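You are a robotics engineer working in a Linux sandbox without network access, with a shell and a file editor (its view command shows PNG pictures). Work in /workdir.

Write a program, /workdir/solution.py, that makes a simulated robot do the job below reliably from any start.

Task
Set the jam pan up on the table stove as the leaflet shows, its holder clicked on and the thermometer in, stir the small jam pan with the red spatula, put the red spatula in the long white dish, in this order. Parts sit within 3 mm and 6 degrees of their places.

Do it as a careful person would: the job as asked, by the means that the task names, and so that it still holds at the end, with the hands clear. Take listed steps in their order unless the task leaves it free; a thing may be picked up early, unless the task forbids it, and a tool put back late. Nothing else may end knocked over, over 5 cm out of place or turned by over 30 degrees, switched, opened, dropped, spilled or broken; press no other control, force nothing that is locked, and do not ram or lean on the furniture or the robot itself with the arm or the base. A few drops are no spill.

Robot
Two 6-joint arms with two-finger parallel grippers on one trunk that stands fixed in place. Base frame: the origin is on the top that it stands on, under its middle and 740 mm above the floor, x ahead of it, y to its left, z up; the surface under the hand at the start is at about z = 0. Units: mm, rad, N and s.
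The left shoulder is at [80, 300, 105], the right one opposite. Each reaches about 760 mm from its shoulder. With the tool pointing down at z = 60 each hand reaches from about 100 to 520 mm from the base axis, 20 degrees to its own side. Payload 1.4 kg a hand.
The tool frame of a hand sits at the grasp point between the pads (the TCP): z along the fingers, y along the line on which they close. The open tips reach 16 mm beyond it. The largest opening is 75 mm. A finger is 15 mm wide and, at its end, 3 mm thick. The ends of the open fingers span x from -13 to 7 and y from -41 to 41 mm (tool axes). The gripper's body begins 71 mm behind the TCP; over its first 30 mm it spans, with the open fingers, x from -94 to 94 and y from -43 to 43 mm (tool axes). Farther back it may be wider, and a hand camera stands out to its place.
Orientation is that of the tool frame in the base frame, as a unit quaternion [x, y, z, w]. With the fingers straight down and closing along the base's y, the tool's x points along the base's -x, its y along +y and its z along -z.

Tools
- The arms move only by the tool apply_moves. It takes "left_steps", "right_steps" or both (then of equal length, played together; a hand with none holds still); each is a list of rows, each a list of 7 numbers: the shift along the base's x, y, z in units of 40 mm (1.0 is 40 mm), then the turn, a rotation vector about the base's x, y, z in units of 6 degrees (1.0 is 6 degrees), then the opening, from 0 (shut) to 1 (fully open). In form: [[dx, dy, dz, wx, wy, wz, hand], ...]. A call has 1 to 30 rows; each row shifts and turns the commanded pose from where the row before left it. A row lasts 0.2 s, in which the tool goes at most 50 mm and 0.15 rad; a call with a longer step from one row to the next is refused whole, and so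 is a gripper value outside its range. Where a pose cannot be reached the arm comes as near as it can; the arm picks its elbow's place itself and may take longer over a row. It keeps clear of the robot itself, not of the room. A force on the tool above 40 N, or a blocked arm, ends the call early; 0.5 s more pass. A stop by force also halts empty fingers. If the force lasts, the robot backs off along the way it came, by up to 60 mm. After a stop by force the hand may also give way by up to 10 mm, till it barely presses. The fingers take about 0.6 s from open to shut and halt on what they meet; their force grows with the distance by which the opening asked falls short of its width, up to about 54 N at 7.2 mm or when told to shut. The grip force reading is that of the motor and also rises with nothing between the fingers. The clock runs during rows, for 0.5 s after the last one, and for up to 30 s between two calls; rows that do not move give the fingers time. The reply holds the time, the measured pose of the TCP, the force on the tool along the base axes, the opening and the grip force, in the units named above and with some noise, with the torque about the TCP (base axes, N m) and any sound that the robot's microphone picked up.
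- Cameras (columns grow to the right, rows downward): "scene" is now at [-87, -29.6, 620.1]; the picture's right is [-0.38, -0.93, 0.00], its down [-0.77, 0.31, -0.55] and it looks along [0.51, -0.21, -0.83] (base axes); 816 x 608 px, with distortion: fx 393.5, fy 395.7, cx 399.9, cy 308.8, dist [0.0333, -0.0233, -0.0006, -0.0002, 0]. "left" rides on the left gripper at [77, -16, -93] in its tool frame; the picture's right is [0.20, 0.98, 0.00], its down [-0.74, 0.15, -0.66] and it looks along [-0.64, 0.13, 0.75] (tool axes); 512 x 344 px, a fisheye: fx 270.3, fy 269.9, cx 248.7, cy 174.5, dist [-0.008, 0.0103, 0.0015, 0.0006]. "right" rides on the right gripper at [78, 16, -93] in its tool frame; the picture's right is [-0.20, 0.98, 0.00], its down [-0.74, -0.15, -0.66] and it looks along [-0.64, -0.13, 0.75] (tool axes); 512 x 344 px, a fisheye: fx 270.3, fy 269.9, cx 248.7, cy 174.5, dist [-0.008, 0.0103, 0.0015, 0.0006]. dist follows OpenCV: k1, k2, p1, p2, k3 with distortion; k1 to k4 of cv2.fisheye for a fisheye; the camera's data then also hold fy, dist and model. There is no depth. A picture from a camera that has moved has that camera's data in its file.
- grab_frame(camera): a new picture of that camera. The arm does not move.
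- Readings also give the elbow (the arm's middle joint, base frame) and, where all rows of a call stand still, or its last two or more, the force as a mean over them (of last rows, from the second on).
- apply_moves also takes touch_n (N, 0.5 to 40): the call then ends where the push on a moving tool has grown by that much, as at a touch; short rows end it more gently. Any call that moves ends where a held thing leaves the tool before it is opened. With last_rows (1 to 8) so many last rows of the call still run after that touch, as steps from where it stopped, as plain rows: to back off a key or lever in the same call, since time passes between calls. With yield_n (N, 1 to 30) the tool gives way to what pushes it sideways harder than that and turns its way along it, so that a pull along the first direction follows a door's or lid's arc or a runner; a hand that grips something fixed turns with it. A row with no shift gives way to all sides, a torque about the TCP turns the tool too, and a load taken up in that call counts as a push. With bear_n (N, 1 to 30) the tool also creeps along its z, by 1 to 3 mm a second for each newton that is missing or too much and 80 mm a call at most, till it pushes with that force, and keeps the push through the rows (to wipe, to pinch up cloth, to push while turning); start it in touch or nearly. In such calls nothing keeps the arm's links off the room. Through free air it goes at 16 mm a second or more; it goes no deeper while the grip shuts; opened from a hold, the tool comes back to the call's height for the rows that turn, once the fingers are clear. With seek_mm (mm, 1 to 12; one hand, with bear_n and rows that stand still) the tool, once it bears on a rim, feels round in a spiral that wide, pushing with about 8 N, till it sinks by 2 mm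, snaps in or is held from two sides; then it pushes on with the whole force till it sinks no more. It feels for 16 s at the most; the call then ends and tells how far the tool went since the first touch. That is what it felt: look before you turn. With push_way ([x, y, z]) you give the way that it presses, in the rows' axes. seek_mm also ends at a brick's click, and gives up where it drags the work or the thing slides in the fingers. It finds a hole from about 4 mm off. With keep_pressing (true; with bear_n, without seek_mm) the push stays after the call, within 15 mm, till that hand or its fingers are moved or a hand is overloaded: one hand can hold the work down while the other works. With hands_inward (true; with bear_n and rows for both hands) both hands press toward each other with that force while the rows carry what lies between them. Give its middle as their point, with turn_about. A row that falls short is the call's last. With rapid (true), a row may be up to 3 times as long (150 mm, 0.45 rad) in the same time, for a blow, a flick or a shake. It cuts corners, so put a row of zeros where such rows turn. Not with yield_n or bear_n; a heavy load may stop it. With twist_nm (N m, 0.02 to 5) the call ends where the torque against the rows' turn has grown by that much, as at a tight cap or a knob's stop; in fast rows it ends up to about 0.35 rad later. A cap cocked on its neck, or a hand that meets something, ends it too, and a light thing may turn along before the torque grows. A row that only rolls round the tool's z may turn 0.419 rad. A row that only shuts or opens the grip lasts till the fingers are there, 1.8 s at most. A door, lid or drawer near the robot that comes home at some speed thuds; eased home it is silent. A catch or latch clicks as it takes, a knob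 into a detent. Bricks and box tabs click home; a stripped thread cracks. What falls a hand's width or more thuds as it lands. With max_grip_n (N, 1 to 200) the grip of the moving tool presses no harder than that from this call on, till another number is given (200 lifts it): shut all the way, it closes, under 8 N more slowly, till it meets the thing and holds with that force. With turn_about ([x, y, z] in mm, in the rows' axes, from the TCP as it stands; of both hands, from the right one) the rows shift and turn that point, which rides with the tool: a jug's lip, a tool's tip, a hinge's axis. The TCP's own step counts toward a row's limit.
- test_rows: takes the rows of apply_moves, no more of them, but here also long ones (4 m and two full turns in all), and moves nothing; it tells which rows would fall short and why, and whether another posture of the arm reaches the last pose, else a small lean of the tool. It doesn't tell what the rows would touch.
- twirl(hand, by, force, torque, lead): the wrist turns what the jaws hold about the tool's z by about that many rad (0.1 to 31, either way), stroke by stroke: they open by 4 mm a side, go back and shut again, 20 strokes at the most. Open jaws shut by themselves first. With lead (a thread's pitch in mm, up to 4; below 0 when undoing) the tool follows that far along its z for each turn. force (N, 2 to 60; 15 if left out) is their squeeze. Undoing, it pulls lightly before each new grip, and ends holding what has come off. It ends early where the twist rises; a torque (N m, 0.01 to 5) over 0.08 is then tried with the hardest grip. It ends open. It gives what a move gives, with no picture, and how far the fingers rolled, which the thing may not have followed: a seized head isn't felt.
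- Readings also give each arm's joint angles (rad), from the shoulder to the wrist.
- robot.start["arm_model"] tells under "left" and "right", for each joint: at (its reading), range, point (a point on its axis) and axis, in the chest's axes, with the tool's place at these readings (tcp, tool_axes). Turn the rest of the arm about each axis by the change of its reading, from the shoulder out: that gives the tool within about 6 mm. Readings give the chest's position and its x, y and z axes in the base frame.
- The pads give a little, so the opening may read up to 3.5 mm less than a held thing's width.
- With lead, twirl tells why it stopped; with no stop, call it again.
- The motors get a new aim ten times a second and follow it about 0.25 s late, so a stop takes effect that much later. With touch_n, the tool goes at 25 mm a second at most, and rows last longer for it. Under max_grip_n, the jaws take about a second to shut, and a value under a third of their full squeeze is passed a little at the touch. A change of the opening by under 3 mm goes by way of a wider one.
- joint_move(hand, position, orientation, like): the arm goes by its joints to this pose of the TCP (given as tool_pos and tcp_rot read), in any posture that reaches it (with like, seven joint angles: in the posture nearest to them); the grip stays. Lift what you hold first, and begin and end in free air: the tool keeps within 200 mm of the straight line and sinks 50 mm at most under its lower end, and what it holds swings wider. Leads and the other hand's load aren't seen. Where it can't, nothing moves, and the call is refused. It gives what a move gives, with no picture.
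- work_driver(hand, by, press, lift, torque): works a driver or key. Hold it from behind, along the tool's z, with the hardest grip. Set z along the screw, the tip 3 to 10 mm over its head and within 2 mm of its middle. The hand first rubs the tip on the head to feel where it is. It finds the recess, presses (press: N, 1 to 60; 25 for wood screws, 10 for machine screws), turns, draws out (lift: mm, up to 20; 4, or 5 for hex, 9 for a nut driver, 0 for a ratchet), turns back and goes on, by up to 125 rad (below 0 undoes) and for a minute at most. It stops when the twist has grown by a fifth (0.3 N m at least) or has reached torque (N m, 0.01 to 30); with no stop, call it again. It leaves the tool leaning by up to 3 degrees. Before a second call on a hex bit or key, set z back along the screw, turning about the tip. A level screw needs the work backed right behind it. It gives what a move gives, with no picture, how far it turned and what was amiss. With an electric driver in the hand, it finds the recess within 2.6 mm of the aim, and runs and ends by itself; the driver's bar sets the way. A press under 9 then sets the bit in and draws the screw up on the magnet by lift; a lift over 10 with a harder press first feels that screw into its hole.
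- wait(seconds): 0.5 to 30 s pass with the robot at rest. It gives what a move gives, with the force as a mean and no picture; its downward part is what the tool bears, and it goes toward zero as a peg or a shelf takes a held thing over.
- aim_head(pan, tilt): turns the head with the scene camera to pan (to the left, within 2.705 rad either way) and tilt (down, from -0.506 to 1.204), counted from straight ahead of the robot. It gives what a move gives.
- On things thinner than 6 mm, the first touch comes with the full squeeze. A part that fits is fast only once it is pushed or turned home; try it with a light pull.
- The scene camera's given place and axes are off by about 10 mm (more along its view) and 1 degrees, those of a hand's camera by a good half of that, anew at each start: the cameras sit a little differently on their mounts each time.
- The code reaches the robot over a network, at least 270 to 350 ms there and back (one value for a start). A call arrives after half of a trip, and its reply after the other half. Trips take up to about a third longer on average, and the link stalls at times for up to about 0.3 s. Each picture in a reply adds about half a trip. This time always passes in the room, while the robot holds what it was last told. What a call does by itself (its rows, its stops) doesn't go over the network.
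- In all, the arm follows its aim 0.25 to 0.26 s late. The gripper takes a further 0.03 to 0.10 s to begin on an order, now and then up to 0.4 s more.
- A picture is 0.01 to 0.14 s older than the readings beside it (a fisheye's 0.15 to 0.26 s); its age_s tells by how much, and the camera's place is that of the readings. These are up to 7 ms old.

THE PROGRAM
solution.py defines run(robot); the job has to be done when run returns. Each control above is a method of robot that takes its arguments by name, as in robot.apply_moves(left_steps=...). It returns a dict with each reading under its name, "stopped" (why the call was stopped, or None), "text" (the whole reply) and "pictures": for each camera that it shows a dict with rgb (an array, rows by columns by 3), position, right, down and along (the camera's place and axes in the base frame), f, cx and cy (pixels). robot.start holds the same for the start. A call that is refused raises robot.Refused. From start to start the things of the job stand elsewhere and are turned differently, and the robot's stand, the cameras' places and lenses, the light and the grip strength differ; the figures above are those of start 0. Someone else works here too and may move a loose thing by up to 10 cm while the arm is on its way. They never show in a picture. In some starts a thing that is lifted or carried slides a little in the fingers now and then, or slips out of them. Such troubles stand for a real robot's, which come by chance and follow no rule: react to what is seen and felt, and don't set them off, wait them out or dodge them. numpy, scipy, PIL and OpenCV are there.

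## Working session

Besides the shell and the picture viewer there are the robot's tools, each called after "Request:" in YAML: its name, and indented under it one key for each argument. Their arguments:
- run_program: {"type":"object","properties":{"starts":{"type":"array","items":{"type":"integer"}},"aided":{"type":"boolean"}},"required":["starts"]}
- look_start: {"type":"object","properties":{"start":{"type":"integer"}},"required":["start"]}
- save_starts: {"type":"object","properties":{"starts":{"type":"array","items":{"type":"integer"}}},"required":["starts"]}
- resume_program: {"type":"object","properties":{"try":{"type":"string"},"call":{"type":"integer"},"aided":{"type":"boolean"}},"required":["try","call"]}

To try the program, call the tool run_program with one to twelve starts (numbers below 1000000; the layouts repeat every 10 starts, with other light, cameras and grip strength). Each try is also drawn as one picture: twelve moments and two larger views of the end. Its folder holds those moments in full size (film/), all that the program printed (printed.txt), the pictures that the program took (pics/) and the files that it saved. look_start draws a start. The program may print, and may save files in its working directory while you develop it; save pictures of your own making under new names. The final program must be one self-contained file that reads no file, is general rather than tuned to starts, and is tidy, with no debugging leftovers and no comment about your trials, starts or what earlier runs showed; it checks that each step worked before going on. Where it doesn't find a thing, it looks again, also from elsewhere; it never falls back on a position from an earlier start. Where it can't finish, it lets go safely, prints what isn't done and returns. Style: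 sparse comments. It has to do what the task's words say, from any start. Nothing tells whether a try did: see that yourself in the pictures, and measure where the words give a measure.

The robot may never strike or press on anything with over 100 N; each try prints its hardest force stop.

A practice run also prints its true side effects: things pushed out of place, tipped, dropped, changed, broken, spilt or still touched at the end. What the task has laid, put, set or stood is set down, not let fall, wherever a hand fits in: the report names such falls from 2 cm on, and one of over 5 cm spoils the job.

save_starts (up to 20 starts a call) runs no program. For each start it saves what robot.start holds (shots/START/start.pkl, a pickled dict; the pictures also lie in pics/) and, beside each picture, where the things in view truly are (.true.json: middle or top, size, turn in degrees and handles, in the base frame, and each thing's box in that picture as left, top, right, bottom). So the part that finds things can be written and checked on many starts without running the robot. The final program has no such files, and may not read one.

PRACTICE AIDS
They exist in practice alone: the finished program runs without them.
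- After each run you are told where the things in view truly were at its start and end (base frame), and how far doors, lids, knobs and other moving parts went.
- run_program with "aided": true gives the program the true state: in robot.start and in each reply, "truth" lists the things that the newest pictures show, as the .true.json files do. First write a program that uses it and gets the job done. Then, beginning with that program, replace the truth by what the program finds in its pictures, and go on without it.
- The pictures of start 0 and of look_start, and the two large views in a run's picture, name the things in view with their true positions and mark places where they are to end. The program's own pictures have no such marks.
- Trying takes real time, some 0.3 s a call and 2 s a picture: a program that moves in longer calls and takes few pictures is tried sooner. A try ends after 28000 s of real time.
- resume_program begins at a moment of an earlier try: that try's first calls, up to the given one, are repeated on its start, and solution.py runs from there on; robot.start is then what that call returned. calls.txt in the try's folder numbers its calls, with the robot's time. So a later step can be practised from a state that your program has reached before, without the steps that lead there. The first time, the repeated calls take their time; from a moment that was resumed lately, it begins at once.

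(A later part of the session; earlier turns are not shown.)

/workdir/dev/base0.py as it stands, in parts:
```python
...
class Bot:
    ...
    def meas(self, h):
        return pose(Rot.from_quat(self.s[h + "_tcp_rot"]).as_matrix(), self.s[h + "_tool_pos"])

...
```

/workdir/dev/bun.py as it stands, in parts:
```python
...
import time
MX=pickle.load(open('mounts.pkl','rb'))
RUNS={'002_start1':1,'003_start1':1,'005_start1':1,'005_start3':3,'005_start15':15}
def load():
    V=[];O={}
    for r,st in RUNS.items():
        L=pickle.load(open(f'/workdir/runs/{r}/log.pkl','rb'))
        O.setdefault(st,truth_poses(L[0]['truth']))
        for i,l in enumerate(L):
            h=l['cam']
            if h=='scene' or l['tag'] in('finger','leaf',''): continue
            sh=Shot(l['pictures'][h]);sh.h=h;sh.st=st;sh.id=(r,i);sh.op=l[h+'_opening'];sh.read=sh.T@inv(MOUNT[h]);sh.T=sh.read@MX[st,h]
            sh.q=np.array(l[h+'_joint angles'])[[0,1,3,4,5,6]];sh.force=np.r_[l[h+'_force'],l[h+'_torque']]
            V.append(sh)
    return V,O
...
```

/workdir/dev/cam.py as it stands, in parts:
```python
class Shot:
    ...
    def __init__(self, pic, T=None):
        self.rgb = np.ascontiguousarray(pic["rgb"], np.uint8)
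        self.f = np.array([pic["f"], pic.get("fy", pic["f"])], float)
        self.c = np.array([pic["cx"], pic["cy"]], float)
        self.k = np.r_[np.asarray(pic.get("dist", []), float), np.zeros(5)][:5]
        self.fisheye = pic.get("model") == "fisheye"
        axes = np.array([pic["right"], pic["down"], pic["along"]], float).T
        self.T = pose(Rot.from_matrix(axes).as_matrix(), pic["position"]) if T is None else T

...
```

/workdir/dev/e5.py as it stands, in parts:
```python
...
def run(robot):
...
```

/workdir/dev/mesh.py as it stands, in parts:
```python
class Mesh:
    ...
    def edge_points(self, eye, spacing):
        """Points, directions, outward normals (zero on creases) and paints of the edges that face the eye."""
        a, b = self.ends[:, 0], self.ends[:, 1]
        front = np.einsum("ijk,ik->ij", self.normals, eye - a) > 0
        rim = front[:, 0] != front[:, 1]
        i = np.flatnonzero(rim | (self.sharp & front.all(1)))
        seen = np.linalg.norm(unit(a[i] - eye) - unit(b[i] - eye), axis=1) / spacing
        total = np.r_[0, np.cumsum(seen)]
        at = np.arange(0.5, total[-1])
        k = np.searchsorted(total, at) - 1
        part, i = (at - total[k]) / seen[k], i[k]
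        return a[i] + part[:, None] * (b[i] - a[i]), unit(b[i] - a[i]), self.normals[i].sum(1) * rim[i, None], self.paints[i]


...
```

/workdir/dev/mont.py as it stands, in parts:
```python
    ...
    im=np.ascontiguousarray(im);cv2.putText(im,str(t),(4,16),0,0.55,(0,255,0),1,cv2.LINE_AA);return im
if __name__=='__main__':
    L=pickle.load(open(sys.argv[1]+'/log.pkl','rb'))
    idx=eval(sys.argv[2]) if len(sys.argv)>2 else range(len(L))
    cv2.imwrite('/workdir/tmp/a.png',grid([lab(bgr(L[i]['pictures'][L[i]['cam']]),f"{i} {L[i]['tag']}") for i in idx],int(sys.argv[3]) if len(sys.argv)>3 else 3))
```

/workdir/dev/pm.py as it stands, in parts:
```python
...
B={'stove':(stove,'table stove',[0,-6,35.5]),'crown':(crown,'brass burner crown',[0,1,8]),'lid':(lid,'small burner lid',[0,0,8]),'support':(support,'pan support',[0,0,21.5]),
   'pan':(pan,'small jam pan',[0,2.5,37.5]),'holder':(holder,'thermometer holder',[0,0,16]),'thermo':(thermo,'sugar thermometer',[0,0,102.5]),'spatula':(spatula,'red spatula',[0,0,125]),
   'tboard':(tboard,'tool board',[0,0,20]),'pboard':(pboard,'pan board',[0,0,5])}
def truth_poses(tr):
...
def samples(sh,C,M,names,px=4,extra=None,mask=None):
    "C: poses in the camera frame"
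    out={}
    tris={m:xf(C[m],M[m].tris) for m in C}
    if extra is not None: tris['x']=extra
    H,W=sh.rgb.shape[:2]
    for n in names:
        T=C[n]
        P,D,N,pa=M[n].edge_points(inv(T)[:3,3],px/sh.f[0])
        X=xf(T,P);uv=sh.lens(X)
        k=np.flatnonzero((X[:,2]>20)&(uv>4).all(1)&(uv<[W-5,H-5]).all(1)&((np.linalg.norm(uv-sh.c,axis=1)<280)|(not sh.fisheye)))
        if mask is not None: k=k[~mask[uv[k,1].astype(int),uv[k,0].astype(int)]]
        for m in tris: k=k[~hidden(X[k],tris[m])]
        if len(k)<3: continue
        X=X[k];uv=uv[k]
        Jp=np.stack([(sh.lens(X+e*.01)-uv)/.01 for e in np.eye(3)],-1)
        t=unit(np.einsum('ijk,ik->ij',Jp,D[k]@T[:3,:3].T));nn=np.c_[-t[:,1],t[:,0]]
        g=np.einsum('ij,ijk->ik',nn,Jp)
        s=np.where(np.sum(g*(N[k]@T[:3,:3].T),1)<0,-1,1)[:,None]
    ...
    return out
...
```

View /workdir/tmp/a.png

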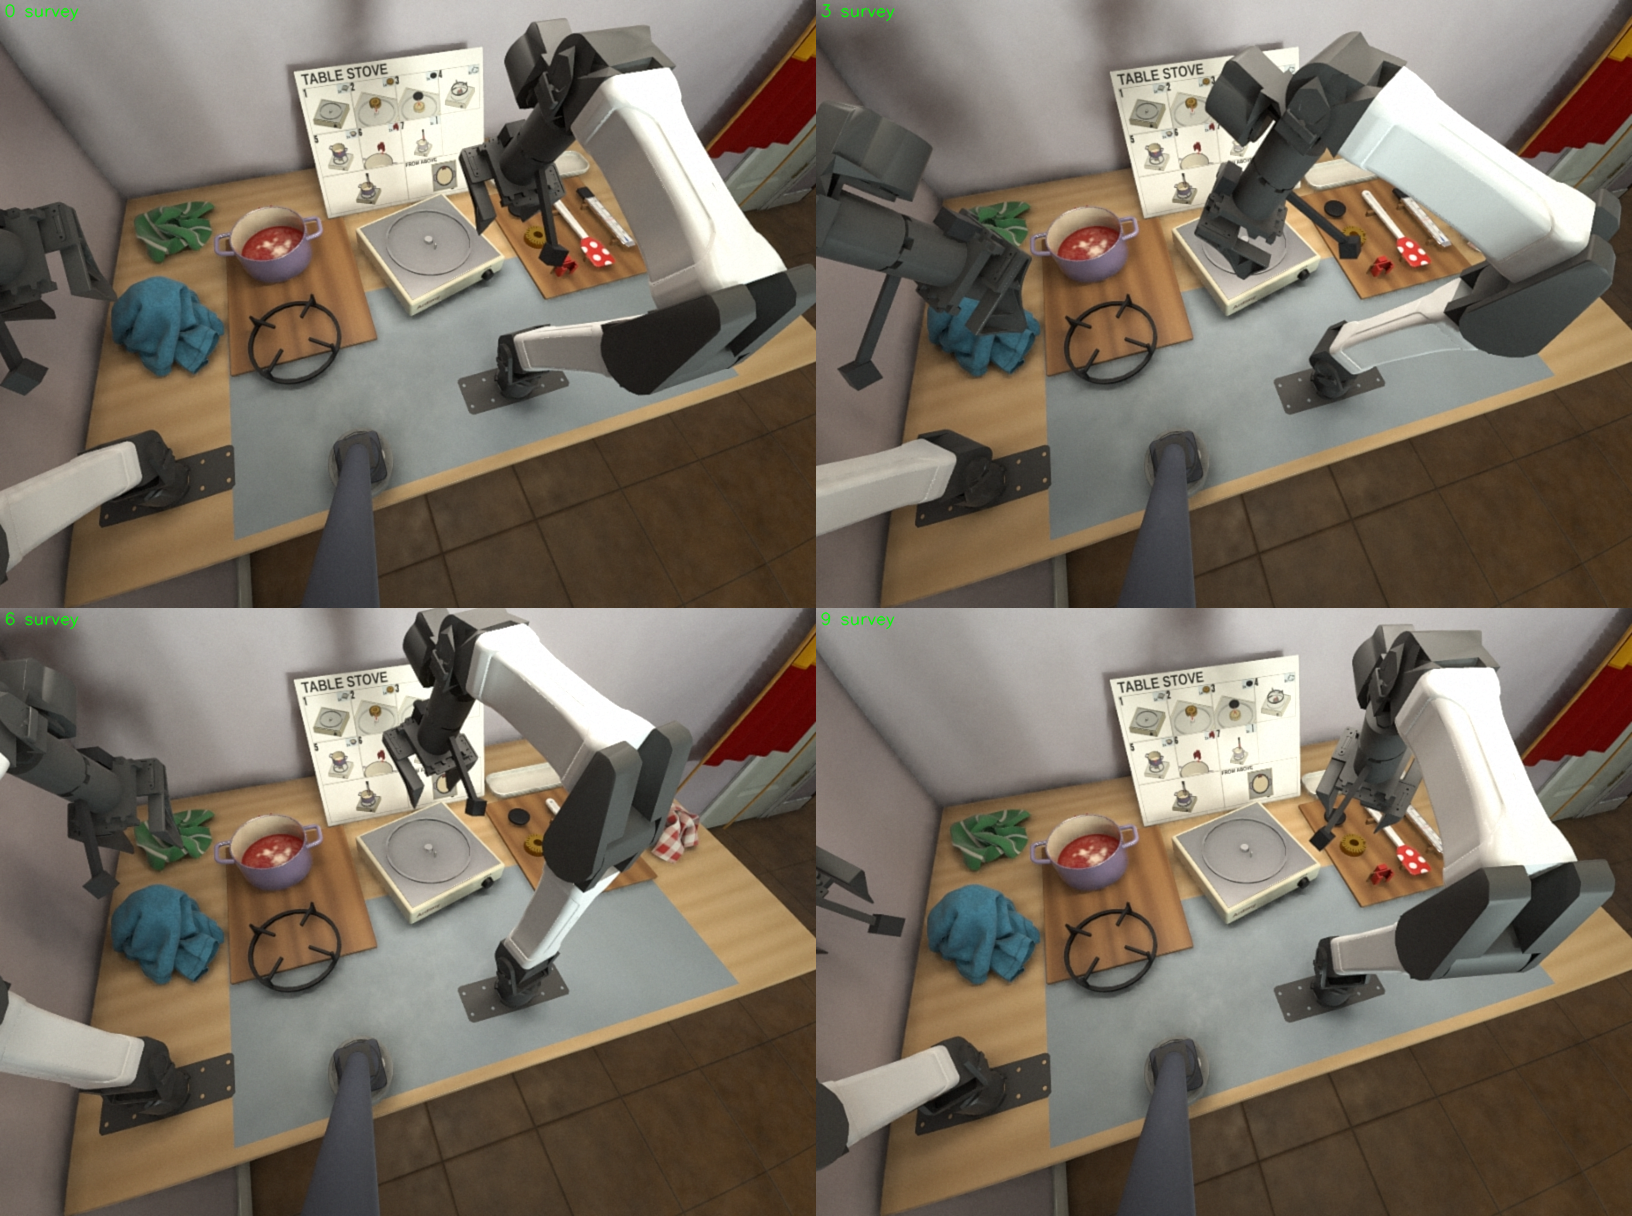

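```bash
mkdir -p /workdir/src; cd /workdir/src
cat > p1_geo.py <<'E'
"""Sets up the table stove with its jam pan, stirs the jam and lays the spatula in the dish.

Lengths are in mm and angles in rad; poses are 4 x 4 matrices in the base frame.
"""
from collections import namedtuple
from itertools import product

import cv2
import numpy as np
from scipy.ndimage import gaussian_filter1d, maximum_filter1d
from scipy.spatial.transform import Rotation

PI = np.pi
DEG = PI / 180
X_AXIS, Y_AXIS, UP = np.eye(3)
RANDOM = np.random.default_rng(0)
norm = np.linalg.norm


# Geometry

def unit(v):
    v = np.asarray(v, float)
    return v / (norm(v, axis=-1, keepdims=True) + 1e-12)


def wrap(a):
    return (a + PI) % (2 * PI) - PI


def circle(n):
    return np.arange(n) * 2 * PI / n


def rot(v):
    v = np.array(v, float)
    return Rotation.from_rotvec(v.reshape(-1, 3)).as_matrix().reshape(v.shape + (3,))


def pose(R=np.eye(3), p=(0, 0, 0)):
    T = np.zeros(np.broadcast_shapes(np.shape(R)[:-2], np.shape(p)[:-1]) + (4, 4))
    T[..., :3, :3], T[..., :3, 3], T[..., 3, 3] = R, p, 1
    return T


def shift(x=0.0, y=0.0, z=0.0):
    return pose(p=np.stack(np.broadcast_arrays(x, y, z), -1))


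def turn(axis, angle):
    return pose(rot(np.multiply.outer(angle, axis)))


def inv(T):
    R = np.swapaxes(T[..., :3, :3], -1, -2)
    return pose(R, -(R @ T[..., :3, 3:])[..., 0])


def xf(T, P):
    """Points P (n x 3) in each of the frames T."""
    return P @ np.swapaxes(T[..., :3, :3], -1, -2) + T[..., None, :3, 3]


def twist(x):
    return pose(rot(x[..., 3:]), x[..., :3])


def six(T):
    return np.r_[T[:3, 3], Rotation.from_matrix(T[:3, :3]).as_rotvec()]


def adjoint(T):
    R = T[:3, :3]
    return np.block([[R, np.cross(T[:3, 3], R.T).T], [np.zeros((3, 3)), R]])


def heading(T):
    return np.arctan2(T[..., 1, 0] - T[..., 0, 1], T[..., 0, 0] + T[..., 1, 1])


def spread(mm, degrees):
    return np.diag(np.r_[np.broadcast_to(mm, 3), np.broadcast_to(degrees, 3) * DEG] ** 2)


# The arms

SIDE = {"left": 1.0, "right": -1.0}
OTHER = {"left": "right", "right": "left"}
Q_LOW = np.array([-2.583, -1.536, 0.035, -1.536, 0.2, -2.059])
Q_HIGH = np.array([3.019, 2.059, 3.054, 1.536, 2.94, 2.059])
LINK_MASSES = [(1, 1.3, [0, 0, 132]), (2, 1.0, [120, 0, 55]), (3, 0.45, [60, 0, 5]), (4, 0.4, [35, 0, 0]),
               (5, 0.65, [85, 0, -15])]
MOUNT = {"left": pose(rot(np.radians([-34.34, -28.04, 74.67])), [77.5, -16, -93.2]),
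         "right": pose(rot(np.radians([-29.51, -36.3, 96.8])), [77.5, 16, -93.2])}


def joint_axes(hand):
    s = SIDE[hand]
    return np.array([-s * UP, Y_AXIS, Y_AXIS, Y_AXIS, s * UP, -s * X_AXIS])


def link_frames(hand, q):
    offsets = [[60, 300 * SIDE[hand], 105], [20, 0, 0], [0, 0, 264], [245, 0, 60], [74, 0, 0], [0, 0, 0]]
    angles = q - np.array([0, 0, PI / 2, 0, PI / 2, 0])
    frames = [np.eye(4)]
    for i, axis in enumerate(joint_axes(hand)):
        frames.append(frames[-1] @ pose(rot(angles[..., i, None] * axis), offsets[i]))
    return frames[1:] + [frames[-1] @ shift(166.3, 0, -44) @ turn(Y_AXIS, PI / 2)]


def fk(hand, q):
    return link_frames(hand, q)[-1]


def ik(hand, T):
    """Joint angles for tool poses, and their least distance to a limit (below 0: out of reach)."""
    s, R = SIDE[hand], T[..., :3, :3]
    wrist = T[..., :3, 3] - 44 * R[..., 0] - 166.3 * R[..., 2] - [60, 300 * s, 105]
    yaw, radius = np.arctan2(wrist[..., 1], wrist[..., 0]), np.hypot(wrist[..., 0], wrist[..., 1])
    cos, sin = np.cos(yaw)[..., None], np.sin(yaw)[..., None]
    ahead, across = cos * R[..., 0, :] + sin * R[..., 1, :], cos * R[..., 1, :] - sin * R[..., 0, :]
    pitch = np.arctan2(-R[..., 2, 2], ahead[..., 2])
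    x, z = radius - 20 - 74 * np.cos(pitch), wrist[..., 2] + 74 * np.sin(pitch)
    a, b, d = 264.0, np.hypot(245, 60), np.hypot(x, z)
    lean = np.arctan2(x, z) - np.arccos(np.clip((a * a + d * d - b * b) / (2 * a * d), -1, 1))
    fore = np.arctan2(a * np.cos(lean) - z, x - a * np.sin(lean)) + np.arctan2(60, 245)
    q = np.stack([-s * yaw, lean, fore - lean + PI / 2, wrap(pitch - fore),
                  PI / 2 + s * np.arcsin(np.clip(across[..., 2], -1, 1)),
                  -s * np.arctan2(across[..., 0], across[..., 1])], -1)
    room = np.minimum(a + b - 4 - d, radius - 70) / 100
    return q, np.minimum(np.minimum(q - Q_LOW, Q_HIGH - q).min(-1), room)


def joint_twists(hand, frames):
    axes = [F[:3, :3] @ axis for F, axis in zip(frames, joint_axes(hand))]
    return np.array([np.r_[np.cross(F[:3, 3], axis), axis] for F, axis in zip(frames, axes)]).T


def torques(hand, frames, point, force, link=5):
    """Joint torques in N m from a force that acts on a link at a point."""
    return np.r_[force, np.cross(point, force)] @ joint_twists(hand, frames) * (np.arange(6) <= link) / 1000


def finger_back(z):
    return -5.8 - 0.888 * (14.8 - z)


def finger_thickness(z):
    return np.interp(z, [-53.3, -11.8, 14.8], [24.7, 7.5, 2.7])


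def finger_balls(opening):
    return np.array([(x, side * (opening / 2 + y), z, 0.5)
                     for z, n in ((15.5, 2), (6, 3), (-6, 3), (-20, 3), (-36, 4), (-53, 4))
                     for x in np.linspace(finger_back(z), 7, n) for y in (0, finger_thickness(z)) for side in (1, -1)])


def palm_balls(hand):
    y = -18 * SIDE[hand]
    return np.array([(x, y, -82, 23) for x, y in product((-72, -40, -8), (-38, 0, 38))]
                    + [(-44, 0, -125, 32), (-44, 0, -166, 34), (85, y, -102, 20), (55, y * 0.7, -110, 12),
                       (25, y * 0.4, -116, 12), (0, y * 0.2, -120, 12)], float)


def arm_balls(hand, q, fingers=None):
    """Centres and radii of balls that cover an arm, with its fingers at an opening if one is given."""
    frames = link_frames(hand, q)
    groups = [(1, np.array([(0, 0, z, 38) for z in (0, 55, 110, 165, 215)] + [(0, 0, 264, 50)], float)),
              (2, np.array([(45, 0, 50, 50), (100, 0, 60, 42), (150, 0, 60, 40), (200, 0, 60, 40), (245, 0, 60, 42.0)])),
              (3, np.array([(35, 0, 0, 36), (74, 0, 40, 40.0)])), (6, palm_balls(hand))]
    if fingers is not None:
        groups.append((6, finger_balls(fingers)))
    return (np.concatenate([xf(frames[i], balls[:, :3]) for i, balls in groups], -2),
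            np.concatenate([balls[:, 3] for _, balls in groups]))


E
cat > p2_parts.py <<'E'
# Shapes

class Mesh:
    """Closed triangle pieces, each with a paint, and the edges that a camera can see on them."""

    def __init__(self, *pieces):
        tris, ends, normals, paints = [], [], [], []
        for V, F, paint in pieces:
            V, where = np.unique(np.round(V, 4), axis=0, return_inverse=True)
            F = where.ravel()[F]
            N = np.cross(V[F[:, 1]] - V[F[:, 0]], V[F[:, 2]] - V[F[:, 0]])
            F, N = F[norm(N, axis=1) > 1e-6], N[norm(N, axis=1) > 1e-6]
            if np.sum(N * V[F[:, 0]]) < 0:
                F, N = F[:, ::-1], -N
            E = np.sort(np.concatenate([F[:, [0, 1]], F[:, [1, 2]], F[:, [2, 0]]]), axis=1)
            order = np.lexsort(E.T)
            E, N = E[order], unit(np.tile(N, (3, 1)))[order]
            i = np.flatnonzero((E[1:] == E[:-1]).all(1) & (np.sum(N[1:] * N[:-1], 1) < 0.9999))
            tris.append(V[F])
            ends.append(V[E[i]])
            normals.append(np.stack([N[i], N[i + 1]], 1))
            paints += [paint] * len(i)
        self.tris, self.ends, self.normals = np.concatenate(tris), np.concatenate(ends), np.concatenate(normals)
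        self.paints = np.array(paints)
        self.sharp = np.sum(self.normals[:, 0] * self.normals[:, 1], 1) < 0.6
        self.corners = np.unique(self.ends.reshape(-1, 3), axis=0)
        self.middle = (self.corners.min(0) + self.corners.max(0)) / 2
        self.radius = norm(self.corners - self.middle, axis=1).max()
        dense = np.concatenate(np.linspace(self.ends[:, 0], self.ends[:, 1], 12))
        self.skin = dense[np.unique(dense // (self.radius / 5), axis=0, return_index=True)[1]]

    def edge_points(self, eye, spacing, most):
        """Points, directions, outward normals (zero on creases) and paints of the edges that face the eye."""
        a, b = self.ends[:, 0], self.ends[:, 1]
        front = np.einsum("ijk,ik->ij", self.normals, eye - a) > 0
        rim = front[:, 0] != front[:, 1]
        i = np.flatnonzero(rim | (self.sharp & front.all(1)))
        seen = norm(unit(a[i] - eye) - unit(b[i] - eye), axis=1)
        seen /= max(spacing, seen.sum() / most)
        total = np.r_[0, np.cumsum(seen)]
        at = np.arange(0.5, total[-1])
        k = np.searchsorted(total, at) - 1
        part, i = (at - total[k]) / seen[k], i[k]
        return (a[i] + part[:, None] * (b[i] - a[i]), unit(b[i] - a[i]), self.normals[i].sum(1) * rim[i, None],
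                self.paints[i])


def loft(sections, paint, closed=False):
    S = np.asarray(sections, float)
    n, m = S.shape[:2]
    i, j = np.meshgrid(np.arange(n if closed else n - 1), np.arange(m), indexing="ij")
    a, b, c, d = (((i + di) % n * m + (j + dj) % m).ravel() for di, dj in ((0, 0), (0, 1), (1, 1), (1, 0)))
    F = [np.c_[a, b, c], np.c_[a, c, d]]
    if not closed:
        k = np.arange(1, m - 1)
        F += [np.c_[0 * k, k + 1, k], np.c_[0 * k, k, k + 1] + (n - 1) * m]
    return S.reshape(-1, 3), np.concatenate(F), paint


def lathe(profile, paint, n=48):
    return loft([[(r * np.cos(a), r * np.sin(a), z) for r, z in profile] for a in circle(n)], paint, True)


def slab(x0, x1, y0, y1, z):
    return [(x0, y0, z), (x1, y0, z), (x1, y1, z), (x0, y1, z)]


def box(x0, x1, y0, y1, z0, z1, paint):
    return loft([slab(x0, x1, y0, y1, z) for z in (z0, z1)], paint)


def rounded(hx, hy, r, z, n=4):
    return [((hx - r) * sx + r * np.cos(a), (hy - r) * sy + r * np.sin(a), z)
            for k, (sx, sy) in enumerate(((1, 1), (-1, 1), (-1, -1), (1, -1)))
            for a in (k + np.linspace(0, 1, n)) * PI / 2]


def placed(piece, T):
    return xf(T, piece[0]), piece[1], piece[2]


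def stove_mesh():
    top = 55.8
    return Mesh(loft([rounded(120.4, 120.4, 6, 4), rounded(120.4, 120.4, 6, 47.1), rounded(118.9, 118.9, 4.5, 50.6),
                      rounded(115.4, 115.4, 1, 52.1)], "cream"),
                box(-111.1, 111.1, -111.1, 111.1, 40, top, "steel"),
                lathe([(91, top + 0.01), (94.2, top + 0.01), (94.2, top + 3), (92.1, top + 3)], "steel"),
                lathe([(0, top), (9.4, top), (9.4, top + 6.7), (8.4, top + 9.3), (0, top + 9.3)], "steel", 24),
                placed(lathe([(0, top), (2.2, top), (2.2, 68.5), (1, 72.5), (0, 72.5)], "white", 10), shift(0, -24.9)),
                placed(lathe([(0, 0), (15, 0), (14, 11), (0, 11)], "black", 20),
                       shift(72, -120.5, 27) @ turn(X_AXIS, PI / 2)))


def crown_mesh():
    gap = np.arcsin(5.9 / 28.8)
    outer = ([(0, -20.2), (4.1, -20.2), (5.9, -20.2)]
             + [(28.8 * np.sin(a), -28.8 * np.cos(a)) for a in np.linspace(gap, 2 * PI - gap, 37)]
             + [(-5.9, -20.2), (-4.1, -20.2)])
    inner = [(10.5 * np.sin(a), -10.5 * np.cos(a))
             for a in np.r_[0, 0.25, 0.5, np.linspace(0.6, 2 * PI - 0.6, 37), -0.5, -0.25]]
    return Mesh(loft([[(*i, 0), (*o, 0), (*o, 16.5), (*i, 16.5)] for o, i in zip(outer, inner)], "brass", True))


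def support_mesh():
    prong = loft([[(a, -2.9, low), (a, 2.9, low), (b, 2.9, high), (b, -2.9, high)]
                  for a, low, b, high in ((82.4, 3, 86.5, 3), (82.4, 29, 86.5, 35.4), (36.5, 29, 36.5, 35.4))], "black")
    tip = loft([slab(79.9, 86.5, -2.9, 2.9, 35.4), slab(85.2, 86.5, -2.9, 2.9, 42.9)], "black")
    return Mesh(lathe([(81, 0), (88, 0), (88, 7.8), (81, 7.8)], "black"),
                *(placed(piece, T) for T in turn(UP, circle(4)) for piece in (prong, tip)))


def pan_mesh():
    path = np.array([(72, -29.1), (99.9, -23.6), (104.1, -21.4), (105.9, -17.6)])
    path = np.r_[path, path[::-1] * [1, -1]]
    ways = unit(np.diff(path, axis=0))
    ways = unit(np.r_[ways[:1], ways[1:] + ways[:-1], ways[-1:]])
    handle = loft([[(x + 4.2 * np.cos(a) * v, y - 4.2 * np.cos(a) * u, 67.7 + 4.2 * np.sin(a)) for a in circle(10)]
                   for (x, y), (u, v) in zip(path, ways)], "purple")
    wall = [(0, 0), (72.4, 0), (75.4, 3), (77.9, 75.5), (74.8, 75.5), (72.2, 8), (68.2, 4), (0, 4)]
    return Mesh(lathe(wall, "purple"), handle, placed(handle, turn(UP, PI)),
                box(10.5, 14.5, 76, 82, 57, 75, "red"), box(-14.5, -10.5, 76, 82, 57, 75, "red"))


def holder_mesh():
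    half = np.array([((9.1, -14.1), (9.1, -11.3)), ((17.9, -14.1), (15, -11.3)), ((17.9, 1.7), (15, -1.4))])
    sleeve = [[(*a, 0), (*b, 0), (*b, 28.3), (*a, 28.3)] for a, b in np.r_[half, half[::-1] * [-1, 1]]]
    clip = [[(-9, *a), (9, *a), (9, *b), (-9, *b)]
            for a, b in (((2, 16.8), (2, 32.2)), ((9.4, 16.8), (13.6, 32.2)), ((12.1, 2.2), (13.6, 2.2)))]
    return Mesh(loft(sleeve, "red"), loft(clip, "red"))


def thermometer_mesh():
    return Mesh(loft([slab(-w, w, -t, t, z) for w, t, z in ((8.4, 1.5, 0), (13.9, 3.1, 10.8), (13.9, 3.1, 180))], "steel"),
                box(-14.2, 14.2, -5, 5, 168.5, 205, "black"))


def spatula_mesh():
    def ovals(*sizes):
        return [[(w * np.cos(a), t * np.sin(a), z) for a in circle(12)] for w, t, z in sizes]
    return Mesh(loft(ovals((19.4, 1, 0), (25.4, 1.5, 7), (26.4, 3, 58.4), (12.3, 5, 79.8)), "red"),
                loft(ovals((9.2, 4.1, 70), (9.2, 4.1, 243), (4.2, 3.1, 250)), "white"))


def dish_mesh():
    return Mesh(loft([rounded(145 - inset, 45 - inset, 30 - inset, z, 7)
                      for inset, z in ((5, 0), (0, 16), (3, 16), (8, 4))], "white"))


def finger_mesh(side):
    def section(z):
        inner, outer, back = 0.0447 * (14.8 - z) - 0.08, finger_thickness(z), finger_back(z)
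        return [(6.97, side * inner, z), (6.9, side * outer, z), (back + 2, side * outer * 0.6, z), (back, side * inner, z)]
    return Mesh(loft([section(z) for z in (14.8, -11.8, -53.3, -75)], "black"))


MESH = {
    "stove": stove_mesh(), "tool board": Mesh(box(-139.6, 139.6, -164.6, 164.6, 0, 10, "wood")),
    "pan board": Mesh(box(-139.4, 139.4, -174.5, 174.5, 0, 10, "wood")), "pan": pan_mesh(), "support": support_mesh(),
    "dish": dish_mesh(), "spatula": spatula_mesh(), "thermometer": thermometer_mesh(), "crown": crown_mesh(),
    "lid": Mesh(lathe([(0, 0), (9, 0), (9, 6.3), (25.4, 6.3), (26.4, 7.3), (26.4, 13.7), (25.4, 14.7), (0, 16)], "black", 36)),
    "holder": holder_mesh()}
FINGERS = {1: finger_mesh(1), -1: finger_mesh(-1)}
PALM = Mesh(box(-80, 14, -75, 75, -130, -58, "black"))


E
cat > p3_see.py <<'E'
# Pictures

# Middle and width of each paint in log lightness and in Lab chroma over lightness.
PAINTS = {
    "black": ([3.2, 0, 0], [9, 9, 9]), "brass": ([3.2, 0, 0], [9, 9, 9]), "cream": ([3.2, 0, 0], [9, 9, 9]),
    "purple": ([3.2, 0, 0], [9, 9, 9]), "red": ([3.2, 0, 0], [9, 9, 9]), "steel": ([3.2, 0, 0], [9, 9, 9]),
    "white": ([3.2, 0, 0], [9, 9, 9]), "wood": ([3.2, 0, 0], [9, 9, 9])}
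Fit = namedtuple("Fit", "T information score count share")


def tone(lab):
    light = np.maximum(lab[..., :1], 0) + 16
    return np.concatenate([np.log(light), lab[..., 1:] / light], -1)


def likeness(tones, middle, width):
    return 1 / (1 + np.sum(((tones - np.float32(middle)) / np.float32(width)) ** 2, -1) ** 2)


def behind(P, tris):
    """Which points a closed mesh hides; both are given in the camera's frame."""
    a, b, c = tris[:, 0], tris[:, 1], tris[:, 2]
    out = np.zeros(len(P), bool)
    rays = unit(tris.reshape(-1, 3))
    axis = unit(rays.min(0) + rays.max(0))
    widest = (rays @ axis).min()
    near = unit(P) @ axis >= (widest if widest > 0 else -1)
    if near.any():
        volume = np.sum(a * np.cross(b, c), 1)
        k = volume < -1e-3
        Q = np.float32(P[near] - 0.6 * unit(P[near]))
        u, v, w = (Q @ np.float32(np.cross(m[k], n[k]) / volume[k, None]).T for m, n in ((b, c), (c, a), (a, b)))
        out[near] = ((u >= 0) & (v >= 0) & (w >= 0) & (u + v + w > 1)).any(1)
    return out


def camera_pose(picture):
    axes = np.array([picture["right"], picture["down"], picture["along"]], float).T
    return pose(Rotation.from_matrix(axes).as_matrix(), picture["position"])


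class Shot:
    """One picture with its lens, and what of the robot stands in its view."""

    def __init__(self, camera, picture):
        self.camera = camera
        self.lab = cv2.GaussianBlur(cv2.cvtColor(np.float32(picture["rgb"]) / 255, cv2.COLOR_RGB2Lab), (0, 0), 0.6)
        self.f = np.array([picture["f"], picture.get("fy", picture["f"])], float)
        self.c = np.array([picture["cx"], picture["cy"]], float)
        self.k = np.r_[np.asarray(picture.get("dist", []), float), np.zeros(5)][:5]
        self.fisheye = picture.get("model") == "fisheye"
        self.size = np.array(self.lab.shape[1::-1])
        self.gripper = np.zeros(self.lab.shape[:2], np.uint8)
        self.robot_tris, self.balls, self.radii = [], np.zeros((0, 3)), np.zeros(0)

    def lens(self, P):
        k = self.k
        if self.fisheye:
            r = np.hypot(P[..., 0], P[..., 1]) + 1e-9
            t = np.arctan2(r, P[..., 2])
            s = np.minimum(t, 1.3) ** 2
            u = P[..., :2] * (t * (1 + s * (k[0] + s * (k[1] + s * (k[2] + s * k[3])))) / r)[..., None]
        else:
            x, y = (P[..., i] / np.maximum(P[..., 2], 1e-3) for i in (0, 1))
            s = np.minimum(x * x + y * y, 2.5)
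            g = 1 + s * (k[0] + s * (k[1] + s * k[4]))
            u = np.stack([x * g + 2 * k[2] * x * y + k[3] * (s + 2 * x * x),
                          y * g + 2 * k[3] * x * y + k[2] * (s + 2 * y * y)], -1)
        return u * self.f + self.c

    def inside(self, P, border=4):
        uv = self.lens(P)
        ok = (P[..., 2] > 20) & (uv > border).all(-1) & (uv < self.size - 1 - border).all(-1)
        return ok & (norm(uv - self.c, axis=-1) < (284 - border if self.fisheye else 1.4 * self.f[0]))

    def under_gripper(self, uv):
        u, v = np.moveaxis(np.clip(np.rint(uv), 0, self.size - 1).astype(int), -1, 0)
        return self.gripper[v, u] > 0

    def under_arm(self, P):
        along = unit(P) @ self.balls.T
        return ((np.sum(self.balls ** 2, 1) - along ** 2 < self.radii ** 2) & (along > self.radii)
                & (along < norm(P, axis=-1, keepdims=True))).any(-1)


class Outline:
    """The visible edge points of a mesh at the pose T in the camera's frame."""

    def __init__(self, shot, mesh, T, screens=(), most=500, near=False):
        P, D, N, paints = mesh.edge_points(inv(T)[:3, 3], 2.5 / shot.f[0], most)
        Q = xf(T, P)
        k = np.flatnonzero(~behind(Q, xf(T, mesh.tris)))
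        whole = len(k)
        k = k[shot.inside(Q[k])]
        k = k[~shot.under_arm(Q[k])]
        k = k[~(shot.under_gripper(shot.lens(Q[k])) & ((paints[k] == "black") | (norm(Q[k], axis=1) > 140)))]
        for tris in screens:
            k = k[~behind(Q[k], tris)]
        self.shot, self.count, self.share = shot, len(k), len(k) / max(whole, 1)
        self.P, self.paints, self.rim, self.range = P[k], paints[k], N[k].any(1), norm(Q[k], axis=1)
        self.uv = shot.lens(Q[k])
        slope = np.stack([(shot.lens(Q[k] + 0.01 * axis) - self.uv) / 0.01 for axis in T[:3, :3].T], -1)
        along = unit(np.einsum("ijk,ik->ij", slope, D[k]))
        normal = along[:, ::-1] * [-1, 1]
        g = np.einsum("ij,ijk->ik", normal, slope)
        outward = np.where(np.sum(g * N[k], 1) < 0, -1, 1)[:, None]
        self.along, self.normal, self.J = along, normal * outward, np.c_[g, np.cross(self.P, g)] * outward

    def scan(self, reach):
        """Contrast, and how like the wanted edge it is, at each half pixel across each point."""
        at = self.uv[:, None] + np.arange(-reach - 2, reach + 2.1, 0.5)[:, None] * self.normal[:, None]
        lab = sum(cv2.remap(self.shot.lab, np.float32(at + side * self.along[:, None]), None, cv2.INTER_CUBIC,
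                            borderMode=cv2.BORDER_REPLICATE) for side in (-1.2, 0, 1.2)) / 3
        contrast = norm(lab[:, 6:-2] + lab[:, 5:-3] - lab[:, 3:-5] - lab[:, 2:-6], axis=2) / 3
        middle, width = np.moveaxis(np.array([PAINTS[paint] for paint in self.paints])[:, None], 2, 0)
        like = likeness(tone(lab), middle, width)
        within, without = like[:, :-8], like[:, 8:]
        match = np.where(self.rim[:, None], within * (1 - 0.4 * without), np.maximum(within, without))
        contrast[self.shot.under_gripper(at[:, 4:-4]) & (self.range[:, None] > 140)] = 0
        return contrast, contrast ** 2 / (contrast ** 2 + 4) * (0.3 + 0.7 * match)

    def offsets(self, width):
        """How far the best nearby edge lies from each point, in pixels, and how good it is."""
        contrast, quality = self.scan(5)
        steps = np.arange(-4.5, 4.6, 0.5)
        a, b, c = contrast[:, :-2], contrast[:, 1:-1], contrast[:, 2:]
        quality = quality[:, 1:-1] * ((b >= a) & (b > c))
        best = np.argmax(quality * b ** 0.3 * np.exp(-0.5 * (steps / width) ** 2), 1)
        a, b, c, quality = (v[np.arange(self.count), best] for v in (a, b, c, quality))
        return steps[best] + np.clip(0.25 * (a - c) / np.minimum(a - 2 * b + c, -1e-6), -0.3, 0.3), quality


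def search(outline, scatter, penalty):
    """The twist, drawn from about scatter, that lays an outline best on the picture's edges."""
    root = np.linalg.cholesky(scatter)
    reach = int(min(3 * norm(outline.J @ root) / outline.count ** 0.5 + 3, 70))
    quality = outline.scan(reach)[1]
    keep = np.arange(0, outline.count, 1 + outline.count // 200)
    quality, J = quality[keep], outline.J[keep]
    mean, rows = np.zeros(6), np.arange(len(keep))[:, None]
    for _ in range(6):
        blur = max(0.5 * norm(J @ root) / len(keep) ** 0.5, 0.5)
        soft = gaussian_filter1d(maximum_filter1d(quality, 2 * int(blur) + 1), blur)
        soft[:, [0, -1]] = soft.mean(1, keepdims=True)
        x = mean + RANDOM.normal(size=(900, 6)) @ root.T
        columns = np.clip(2 * (J @ x.T + reach) + 0.5, 0, 4 * reach).astype(int)
        best = x[np.argsort(penalty(x) - soft[rows, columns].mean(0))[:40]]
        mean, root = best.mean(0), np.linalg.cholesky(1.2 * np.cov(best.T) + 1e-6 * scatter)
    return mean


def align(trace, T0, cov):
    """Fits a pose near T0 to a picture; trace gives the outline for a pose."""
    T, scatter, prior = T0, cov, np.linalg.inv(cov)
    outline = trace(T)
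    while outline.count >= 12 and np.sum(outline.J @ scatter * outline.J) > outline.count:
        x0 = six(inv(T0) @ T)
        T = T @ twist(search(outline, scatter, lambda x: 0.002 * np.sum((x + x0) @ prior * (x + x0), 1)))
        outline, scatter = trace(T), scatter * 0.12
    for width in (2.0, 1.2):
        if outline.count < 12:
            return None
        r, quality = outline.offsets(width)
        sigma = np.hypot(0.4, 0.3 * outline.shot.f[0] / outline.range)
        x0, x = six(inv(T0) @ T), np.zeros(6)
        for _ in range(4):
            agree = 1 / (1 + ((r - outline.J @ x) / (width * sigma)) ** 2)
            weight = quality * agree / sigma ** 2 * min(1, 6 / outline.count ** 0.5)
            information = outline.J.T @ (outline.J * weight[:, None])
            x = np.linalg.solve(information + prior, outline.J.T @ (weight * r) - prior @ x0)
        score = np.mean(quality * np.exp(-0.5 * ((r - outline.J @ x) / (2 * sigma)) ** 2))
        T = T @ twist(x)
        fit = Fit(T, information, score, outline.count, outline.share)
        outline = trace(T) if width > 1.5 else outline
    return fit


# What the robot believes

class World:
    """A tree of frames (cameras, arms, things) whose errors share one Kalman filter."""

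    def __init__(self, start):
        names = ["scene camera", *MESH] + [h + part for h in SIDE for part in ("", " base", " joints", " sag", " camera")]
        self.slot = {name: slice(6 * i, 6 * i + 6) for i, name in enumerate(names)}
        self.P = np.zeros((6 * len(names),) * 2)
        self.local, self.parent, self.values = {}, {}, {}
        self.q, self.link_q, self.opening, self.told_mount = {}, {}, {}, {}
        self.put("scene camera", camera_pose(start["pictures"]["scene"]), spread([8, 8, 14], 0.8))
        for hand in SIDE:
            tool = read_pose(start, hand)
            self.q[hand] = self.link_q[hand] = ik(hand, tool)[0]
            self.opening[hand] = start[hand + "_opening"]
            self.told_mount[hand] = inv(tool) @ camera_pose(start["pictures"][hand])
            for part, mean, deviation in ((" joints", [0, 0.3, 0.3, 0, 0, 0], [0.4, 1, 0.8, 2.2, 1.5, 2.6]),
                                          (" sag", [0, 0.04, 0, 0.3, 0.7, 0.5], [0.01, 0.04, 0.04, 0.2, 0.2, 0.3])):
                self.values[hand + part] = np.radians(mean)
                self.P[self.slot[hand + part], self.slot[hand + part]] = np.diag(np.radians(deviation) ** 2)
            self.put(hand + " base", np.eye(4), spread([9, 7, 4], [1, 1.5, 0.05]))
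            self.put(hand, np.eye(4), TOOL_NOISE, hand + " base")
            self.put(hand + " camera", MOUNT[hand], spread([4, 4, 8], 0.5), hand)

    def put(self, name, local, cov, parent=None):
        s = self.slot[name]
        self.local[name], self.parent[name] = local, parent
        self.P[s], self.P[:, s] = 0, 0
        self.P[s, s] = cov

    def chain(self, name):
        """A frame's pose, and how its twist in the base frame depends on the filter's state."""
        if name is None:
            return np.eye(4), np.zeros((6, len(self.P)))
        T, J = self.chain(self.parent[name])
        if name in SIDE:
            load = self.load(name, self.q[name])
            frames = link_frames(name, self.link_q[name] + self.bend(name, self.q[name]))
            J[:, self.slot[name + " joints"]] = adjoint(T) @ joint_twists(name, frames)
            J[:, self.slot[name + " sag"]] = J[:, self.slot[name + " joints"]] * load
            T = T @ frames[-1] @ TOOL_OFFSET
        T = T @ self.local[name]
        J[:, self.slot[name]] = adjoint(T)
        return T, J

    def __getitem__(self, name):
        return self.chain(name)[0]

    def load(self, hand, q):
        frames = link_frames(hand, q)
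        return sum(torques(hand, frames, xf(frames[i], np.array([at]))[0], -9.81 * kg * UP, i)
                   for i, kg, at in LINK_MASSES) - [0, 5, 5.3, 0.5, 0, 0]

    def bend(self, hand, q):
        return self.values[hand + " joints"] + self.values[hand + " sag"] * self.load(hand, q)

    def motor_angles(self, hand, T):
        """The readings at which a tool truly has the pose T."""
        q = ik(hand, inv(self.local[hand + " base"]) @ T @ inv(TOOL_OFFSET @ self.local[hand]))[0]
        return q - self.bend(hand, q)

    def moved(self, hand, q):
        s, keep = self.slot[hand], np.exp(-np.abs(q - self.q[hand]).max() / 0.5)
        self.q[hand], self.link_q[hand] = q, np.clip(self.link_q[hand], q - BACKLASH, q + BACKLASH)
        self.local[hand] = twist(keep * six(self.local[hand]))
        self.P[s] *= keep
        self.P[:, s] *= keep
        self.P[s, s] += (1 - keep ** 2) * TOOL_NOISE

    def things(self):
        return [name for name in MESH if name in self.local]

    def middle(self, name):
        return xf(self[name], MESH[name].middle)[0]

    def looseness(self, name, mm, degrees):
        """A thing's own covariance for sliding on what it stands on, or between the fingers."""
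        if self.parent[name] in SIDE:
            A, cov = adjoint(inv(self.local[name])), spread([mm, 0.3 * mm, mm], [0.5 * degrees, degrees, 0.5 * degrees])
        else:
            A = adjoint(inv(self[name]) @ pose(p=self.middle(name)))
            cov = spread([mm, mm, min(0.5 * mm, 0.5)], [min(0.2 * degrees, 0.2)] * 2 + [degrees])
        return A @ cov @ A.T

    def loosen(self, name, mm, degrees):
        self.P[self.slot[name], self.slot[name]] += self.looseness(name, mm, degrees)

    def relative(self, frame, name):
        """A thing's pose in a frame, how its own twist depends on the state, and that twist's covariance."""
        (A, JA), (B, JB) = self.chain(frame), self.chain(name)
        H = adjoint(inv(B)) @ (JB - JA)
        return inv(A) @ B, H, H @ self.P @ H.T + spread(0.01, 0.001)

    def correct(self, frame, name, fit):
        for _ in range(3):
            T, H, S = self.relative(frame, name)
            error = six(inv(T) @ fit.T)
            weight = np.linalg.solve(np.eye(6) + fit.information @ S, fit.information)
            if error @ weight @ error < 30:
                break
            self.loosen(name, max(norm(error[:3]), 1), max(norm(error[3:]) / DEG, 1))
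        gain = self.P @ H.T @ weight
        self.P -= gain @ H @ self.P
        self.P = (self.P + self.P.T) / 2
        step = gain @ error
        for key in self.local:
            self.local[key] = self.local[key] @ twist(step[self.slot[key]])
        for key in self.values:
            self.values[key] = self.values[key] + step[self.slot[key]]

    def fingers(self, hand):
        return {side: shift(0, side * self.opening[hand] / 2) for side in FINGERS}

    def find_mount(self, hand, picture):
        """Measures where a hand's camera sits from the outline of its open fingers."""
        shot = Shot(hand, picture)
        mesh = Mesh(*((xf(T, FINGERS[side].tris.reshape(-1, 3)), np.arange(FINGERS[side].tris.size // 3).reshape(-1, 3),
                       "black") for side, T in self.fingers(hand).items()))
        mesh.sharp[:] = False
        cuff = Mesh(box(-80, 8, -70, 70, -130, -44, "black"))
        A = adjoint(MOUNT[hand])
        fits = [align(lambda T: Outline(shot, mesh, T, [xf(T, cuff.tris)], 900), inv(MOUNT[hand]),
                      A @ spread([4, 4, 8], 0.4) @ A.T) for _ in range(4)]
        fit = max(filter(None, fits), key=lambda fit: fit.score)
        self.put(hand + " camera", inv(fit.T), spread(0.25, 0.08), hand)
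        return fit.score

    def shot(self, camera, picture):
        shot = Shot(camera + " camera", picture)
        if camera in SIDE:
            self.moved(camera, ik(camera, camera_pose(picture) @ inv(self.told_mount[camera]))[0])
        view = inv(self[shot.camera])
        for hand in SIDE:
            tool = view @ self[hand]
            tris = [xf(tool @ T, FINGERS[side].tris) for side, T in self.fingers(hand).items()]
            shot.robot_tris += tris
            centres, radii = arm_balls(hand, ik(hand, self[hand])[0])
            count = 10 if hand == camera else len(radii)
            shot.balls, shot.radii = np.r_[shot.balls, xf(view, centres[:count])], np.r_[shot.radii, radii[:count] + 6]
            if hand == camera:
                for corners in np.concatenate(tris + [xf(tool, PALM.tris)]):
                    rim = np.concatenate(np.linspace(corners, np.roll(corners, -1, 0), 8, axis=1))
                    if (rim[:, 2] > 5).any():
                        cv2.fillPoly(shot.gripper, [np.int32(np.rint(shot.lens(rim[rim[:, 2] > 5])))], 1)
                shot.gripper = cv2.dilate(shot.gripper, np.ones((7, 7), np.uint8))
        return shot

    def tracer(self, shot, name):
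        view = inv(self[shot.camera])
        screens = shot.robot_tris + [xf(view @ self[other], MESH[other].tris) for other in self.things()
                                     if other != name and "board" not in other]
        return lambda T: Outline(shot, MESH[name], T, screens)

    def measure(self, shot, name, mm=1.0, degrees=1.0):
        T, _, S = self.relative(shot.camera, name)
        return align(self.tracer(shot, name), T, 2 * S + self.looseness(name, mm, degrees))


BACKLASH = np.radians([0.2, 0.04, 0.02, 0.06, 0.14, 0.17])
TOOL_NOISE = spread(0.8, 0.2)
TOOL_OFFSET = shift(-0.9)


def read_pose(reply, hand):
    return pose(Rotation.from_quat(reply[hand + "_tcp_rot"]).as_matrix(), reply[hand + "_tool_pos"])


E
cat > ../dev/lib.py <<'E'
import os
os.environ['OMP_NUM_THREADS']='1';os.environ['OPENBLAS_NUM_THREADS']='1'
import glob,pickle,sys,time,json
for f in sorted(glob.glob('/workdir/src/p*.py')): exec(compile(open(f).read(),f,'exec'))
from mont import grid,bgr,lab as label
cv2.setNumThreads(1)
np.set_printoptions(precision=2,suppress=True,linewidth=190)
TRUE={'stove':('table stove',[0,-6,35.5]),'crown':('brass burner crown',[0,1,8]),'lid':('small burner lid',[0,0,8]),'support':('pan support',[0,0,21.5]),
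   'pan':('small jam pan',[0,2.5,37.5]),'holder':('thermometer holder',[0,0,16]),'thermometer':('sugar thermometer',[0,0,102.5]),'spatula':('red spatula',[0,0,125]),
   'tool board':('tool board',[0,0,20]),'pan board':('pan board',[0,0,5]),'dish':('stove dish',[0,0,4])}
def truth_poses(tr):
    tr={t['name']:t for t in tr};out={}
    for n,(name,c) in TRUE.items():
        if name not in tr: continue
        t=tr[name]
        if n=='dish': out[n]=shift(*t['top'][:2])@turn(UP,t['yaw']*DEG);continue
        p=np.array(t['centre'],float);p[2]=np.mean(t['foot_top_z'])
        R=rot([0,0,(t['yaw']+45*(n=='support'))*DEG])@rot([t['tilt']*DEG*(1 if n=='holder' else -1),0,0])
        out[n]=pose(R,p-R@c)
    return out
def sixd(T): return six(T)*[1,1,1,1/DEG,1/DEG,1/DEG]
def rgb_of(shot): return (255*np.clip(cv2.cvtColor(shot.lab,cv2.COLOR_Lab2BGR),0,1)**.7).astype(np.uint8)
def overlay(W,shot,k=2,names=None):
    im=cv2.resize(rgb_of(shot),None,fx=k,fy=k,interpolation=cv2.INTER_CUBIC)
    for n in names or W.things():
        o=W.tracer(shot,n)(W.relative(shot.camera,n)[0])
        for u in (o.uv+.5)*k-.5: cv2.circle(im,tuple((u*16).astype(int)),8,(0,255,0),-1,cv2.LINE_AA,4)
    return im
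def closeup(shot,T,o,P,rad,size=380):
    X=xf(T,np.array([P],float))[0];uv=shot.lens(X);r=rad*shot.f[0]/norm(X)
    k=size/(2*r)*(-1 if shot.fisheye else 1);A=np.array([[k,0,size/2-k*uv[0]],[0,k,size/2-k*uv[1]]])
    im=cv2.warpAffine(rgb_of(shot),A,(size,size),flags=cv2.INTER_CUBIC)
    for u in (o.uv if o else []): cv2.circle(im,tuple(((A[:,:2]@u+A[:,2])*16).astype(int)),12,(0,255,0),-1,cv2.LINE_AA,4)
    return im
def show(im,name='a'): cv2.imwrite(f'/workdir/tmp/{name}.png',im)
def load(run):
    L=pickle.load(open(f'/workdir/runs/{run}/log.pkl','rb'))
    st=int(run.split('start')[1]);s=pickle.load(open(f'/workdir/shots/{st}/start.pkl','rb'))
    O={}
    for l in L: O.update(truth_poses(l.get('truth',[])))
    return s,L,O
E
cat > ../dev/r1.py <<'E'
from lib import *
def replay(run,verbose=True,hook=None):
    s,L,O=load(run);W=World(s)
    for h in SIDE:
        sc=W.find_mount(h,s['pictures'][h])
        if verbose: print(h,sc,sixd(inv(MX[int(run.split('start')[1]),h])@W.local[h+' camera']))
    for n,T in O.items():
        W.put(n,T,spread(.5,.1 if n in('stove','tool board','pan board','dish') else 1));W.loosen(n,1,1)
    for i,l in enumerate(L):
        t=time.time()
        for h in SIDE: W.moved(h,ik(h,read_pose(l,h))[0]);W.opening[h]=l[h+'_opening']
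        sh=W.shot(l['cam'],l['pictures'][l['cam']]);out=''
        for n in W.things():
            f=W.measure(sh,n)
            if f and f.share>.2:
                T,H,S=W.relative(sh.camera,n);e=six(inv(T)@f.T)
                out+=' %s %.2f/%d/%.0f'%(n[:2]+n[-1],f.score,f.count,e@np.linalg.solve(np.eye(6)+f.information@S,f.information)@e)
                if f.score>.3:
                    W.correct(sh.camera,n,f)
                if hook: hook(W,sh,n,f,(run,i))
        if verbose: print(i,l['cam'],'%.1fs'%(time.time()-t),out)
    if verbose:
        for n in O: print(n,sixd(inv(O[n])@W[n]))
        for h in SIDE: print(h,sixd(W.local[h+' base']),W.values[h+' joints']/DEG,W.values[h+' sag']/DEG)
    return W
MX=pickle.load(open('mounts.pkl','rb'))
if __name__=='__main__': replay(sys.argv[1])
E
cd ../dev; time python r1.py 007_start0
```

```text
left 0.6060473880425115 [ 0.33 -0.15  0.02 -0.11 -0.14  0.03]
right 0.6883784414705886 [ 0.   -0.06 -0.03 -0.06  0.01  0.02]
0 scene 0.3s  ste 0.57/428/2 tod 0.76/103/5 pad 0.60/249/20 pan 0.55/307/29 sut 0.64/458/33 spa 0.66/82/8 thr 0.50/45/7 crn 0.72/15/1 hor 0.50/60/7
1 left 0.2s  pad 0.50/158/3 pan 0.50/319/24 sut 0.43/91/51
2 right 0.3s  ste 0.58/249/1 tod 0.65/173/7 pad 0.63/105/24 pan 0.53/228/10 dih 0.57/250/13 spa 0.58/146/23 thr 0.56/112/3 crn 0.62/91/6 lid 0.58/33/0 hor 0.56/124/26
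3 scene 0.2s  ste 0.54/296/7 tod 0.74/129/4 pad 0.63/253/66 pan 0.55/306/3 sut 0.66/455/53 dih 0.51/81/0 spa 0.67/121/1 thr 0.54/83/1 lid 0.70/13/0 hor 0.59/79/6
4 left 0.3s  ste 0.45/301/9 tod 0.52/48/2 pad 0.46/306/38 pan 0.45/301/16 sut 0.52/452/67 dih 0.44/92/26 spa 0.57/40/39 thr 0.52/27/1 hor 0.50/46/3
5 right 0.2s  ste 0.57/208/2 pad 0.63/284/26 pan 0.53/283/7 sut 0.56/445/14
6 scene 0.1s  ste 0.54/425/6 tod 0.71/93/1 pad 0.67/252/77 pan 0.56/306/5 sut 0.67/456/72 dih 0.53/148/16 crn 0.69/62/2 lid 0.70/25/0
7 left 0.2s  pad 0.48/151/13 pan 0.46/374/14
8 right 0.2s  ste 0.46/132/10 tod 0.57/104/43 pad 0.62/106/34 pan 0.50/349/15 dih 0.50/188/35 lid 0.57/33/41
9 scene 0.2s  ste 0.55/433/6 tod 0.75/126/21 pad 0.70/253/52 pan 0.57/312/2 sut 0.67/456/2 dih 0.55/67/3 spa 0.67/91/26 thr 0.52/39/1 crn 0.67/57/1 hor 0.61/79/2
10 left 0.1s 
11 right 0.2s  tod 0.64/250/4 dih 0.56/282/5 spa 0.62/175/26 thr 0.53/143/16 crn 0.62/101/1 lid 0.62/37/7 hor 0.64/127/1
stove [ 0.47 -0.6   0.03  0.6  -0.27  0.05]
crown [ 0.5   0.39 -0.16  0.    0.41  0.25]
lid [-1.02  0.31 -0.85  0.11  0.05 -0.08]
support [-1.32  1.95  2.76  0.35  0.1   0.  ]
pan [-2.07 -0.75  0.7  -0.11  0.16 -0.24]
holder [ 1.9   0.42 -0.12 -0.27 -0.79  0.91]
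thermometer [ 1.6   0.37  0.88 -0.72  0.39  0.59]
spatula [-1.28 -2.93 -1.33  0.3  -0.23 -0.51]
tool board [-0.25  0.09 -0.45 -0.16  0.07  0.45]
pan board [-2.18 -2.06  2.12 -0.42  0.32 -0.22]
dish [-2.53 -1.02  0.8   1.26 -0.43 -0.44]
left [11.65  6.52  2.38 -0.06 -0.4  -0.01] [ 0.29  0.87  0.73  1.53 -1.38 -0.4 ] [ 0.    0.01 -0.    0.29  0.7   0.5 ]
right [-2.79  0.66  0.   -0.04 -0.64 -0.  ] [-0.15  0.27 -0.26 -0.75 -0.37 -1.49] [0.   0.08 0.   0.31 0.69 0.5 ]
real	0m3.537s
user	0m3.361s
sys	0m0.111s
```

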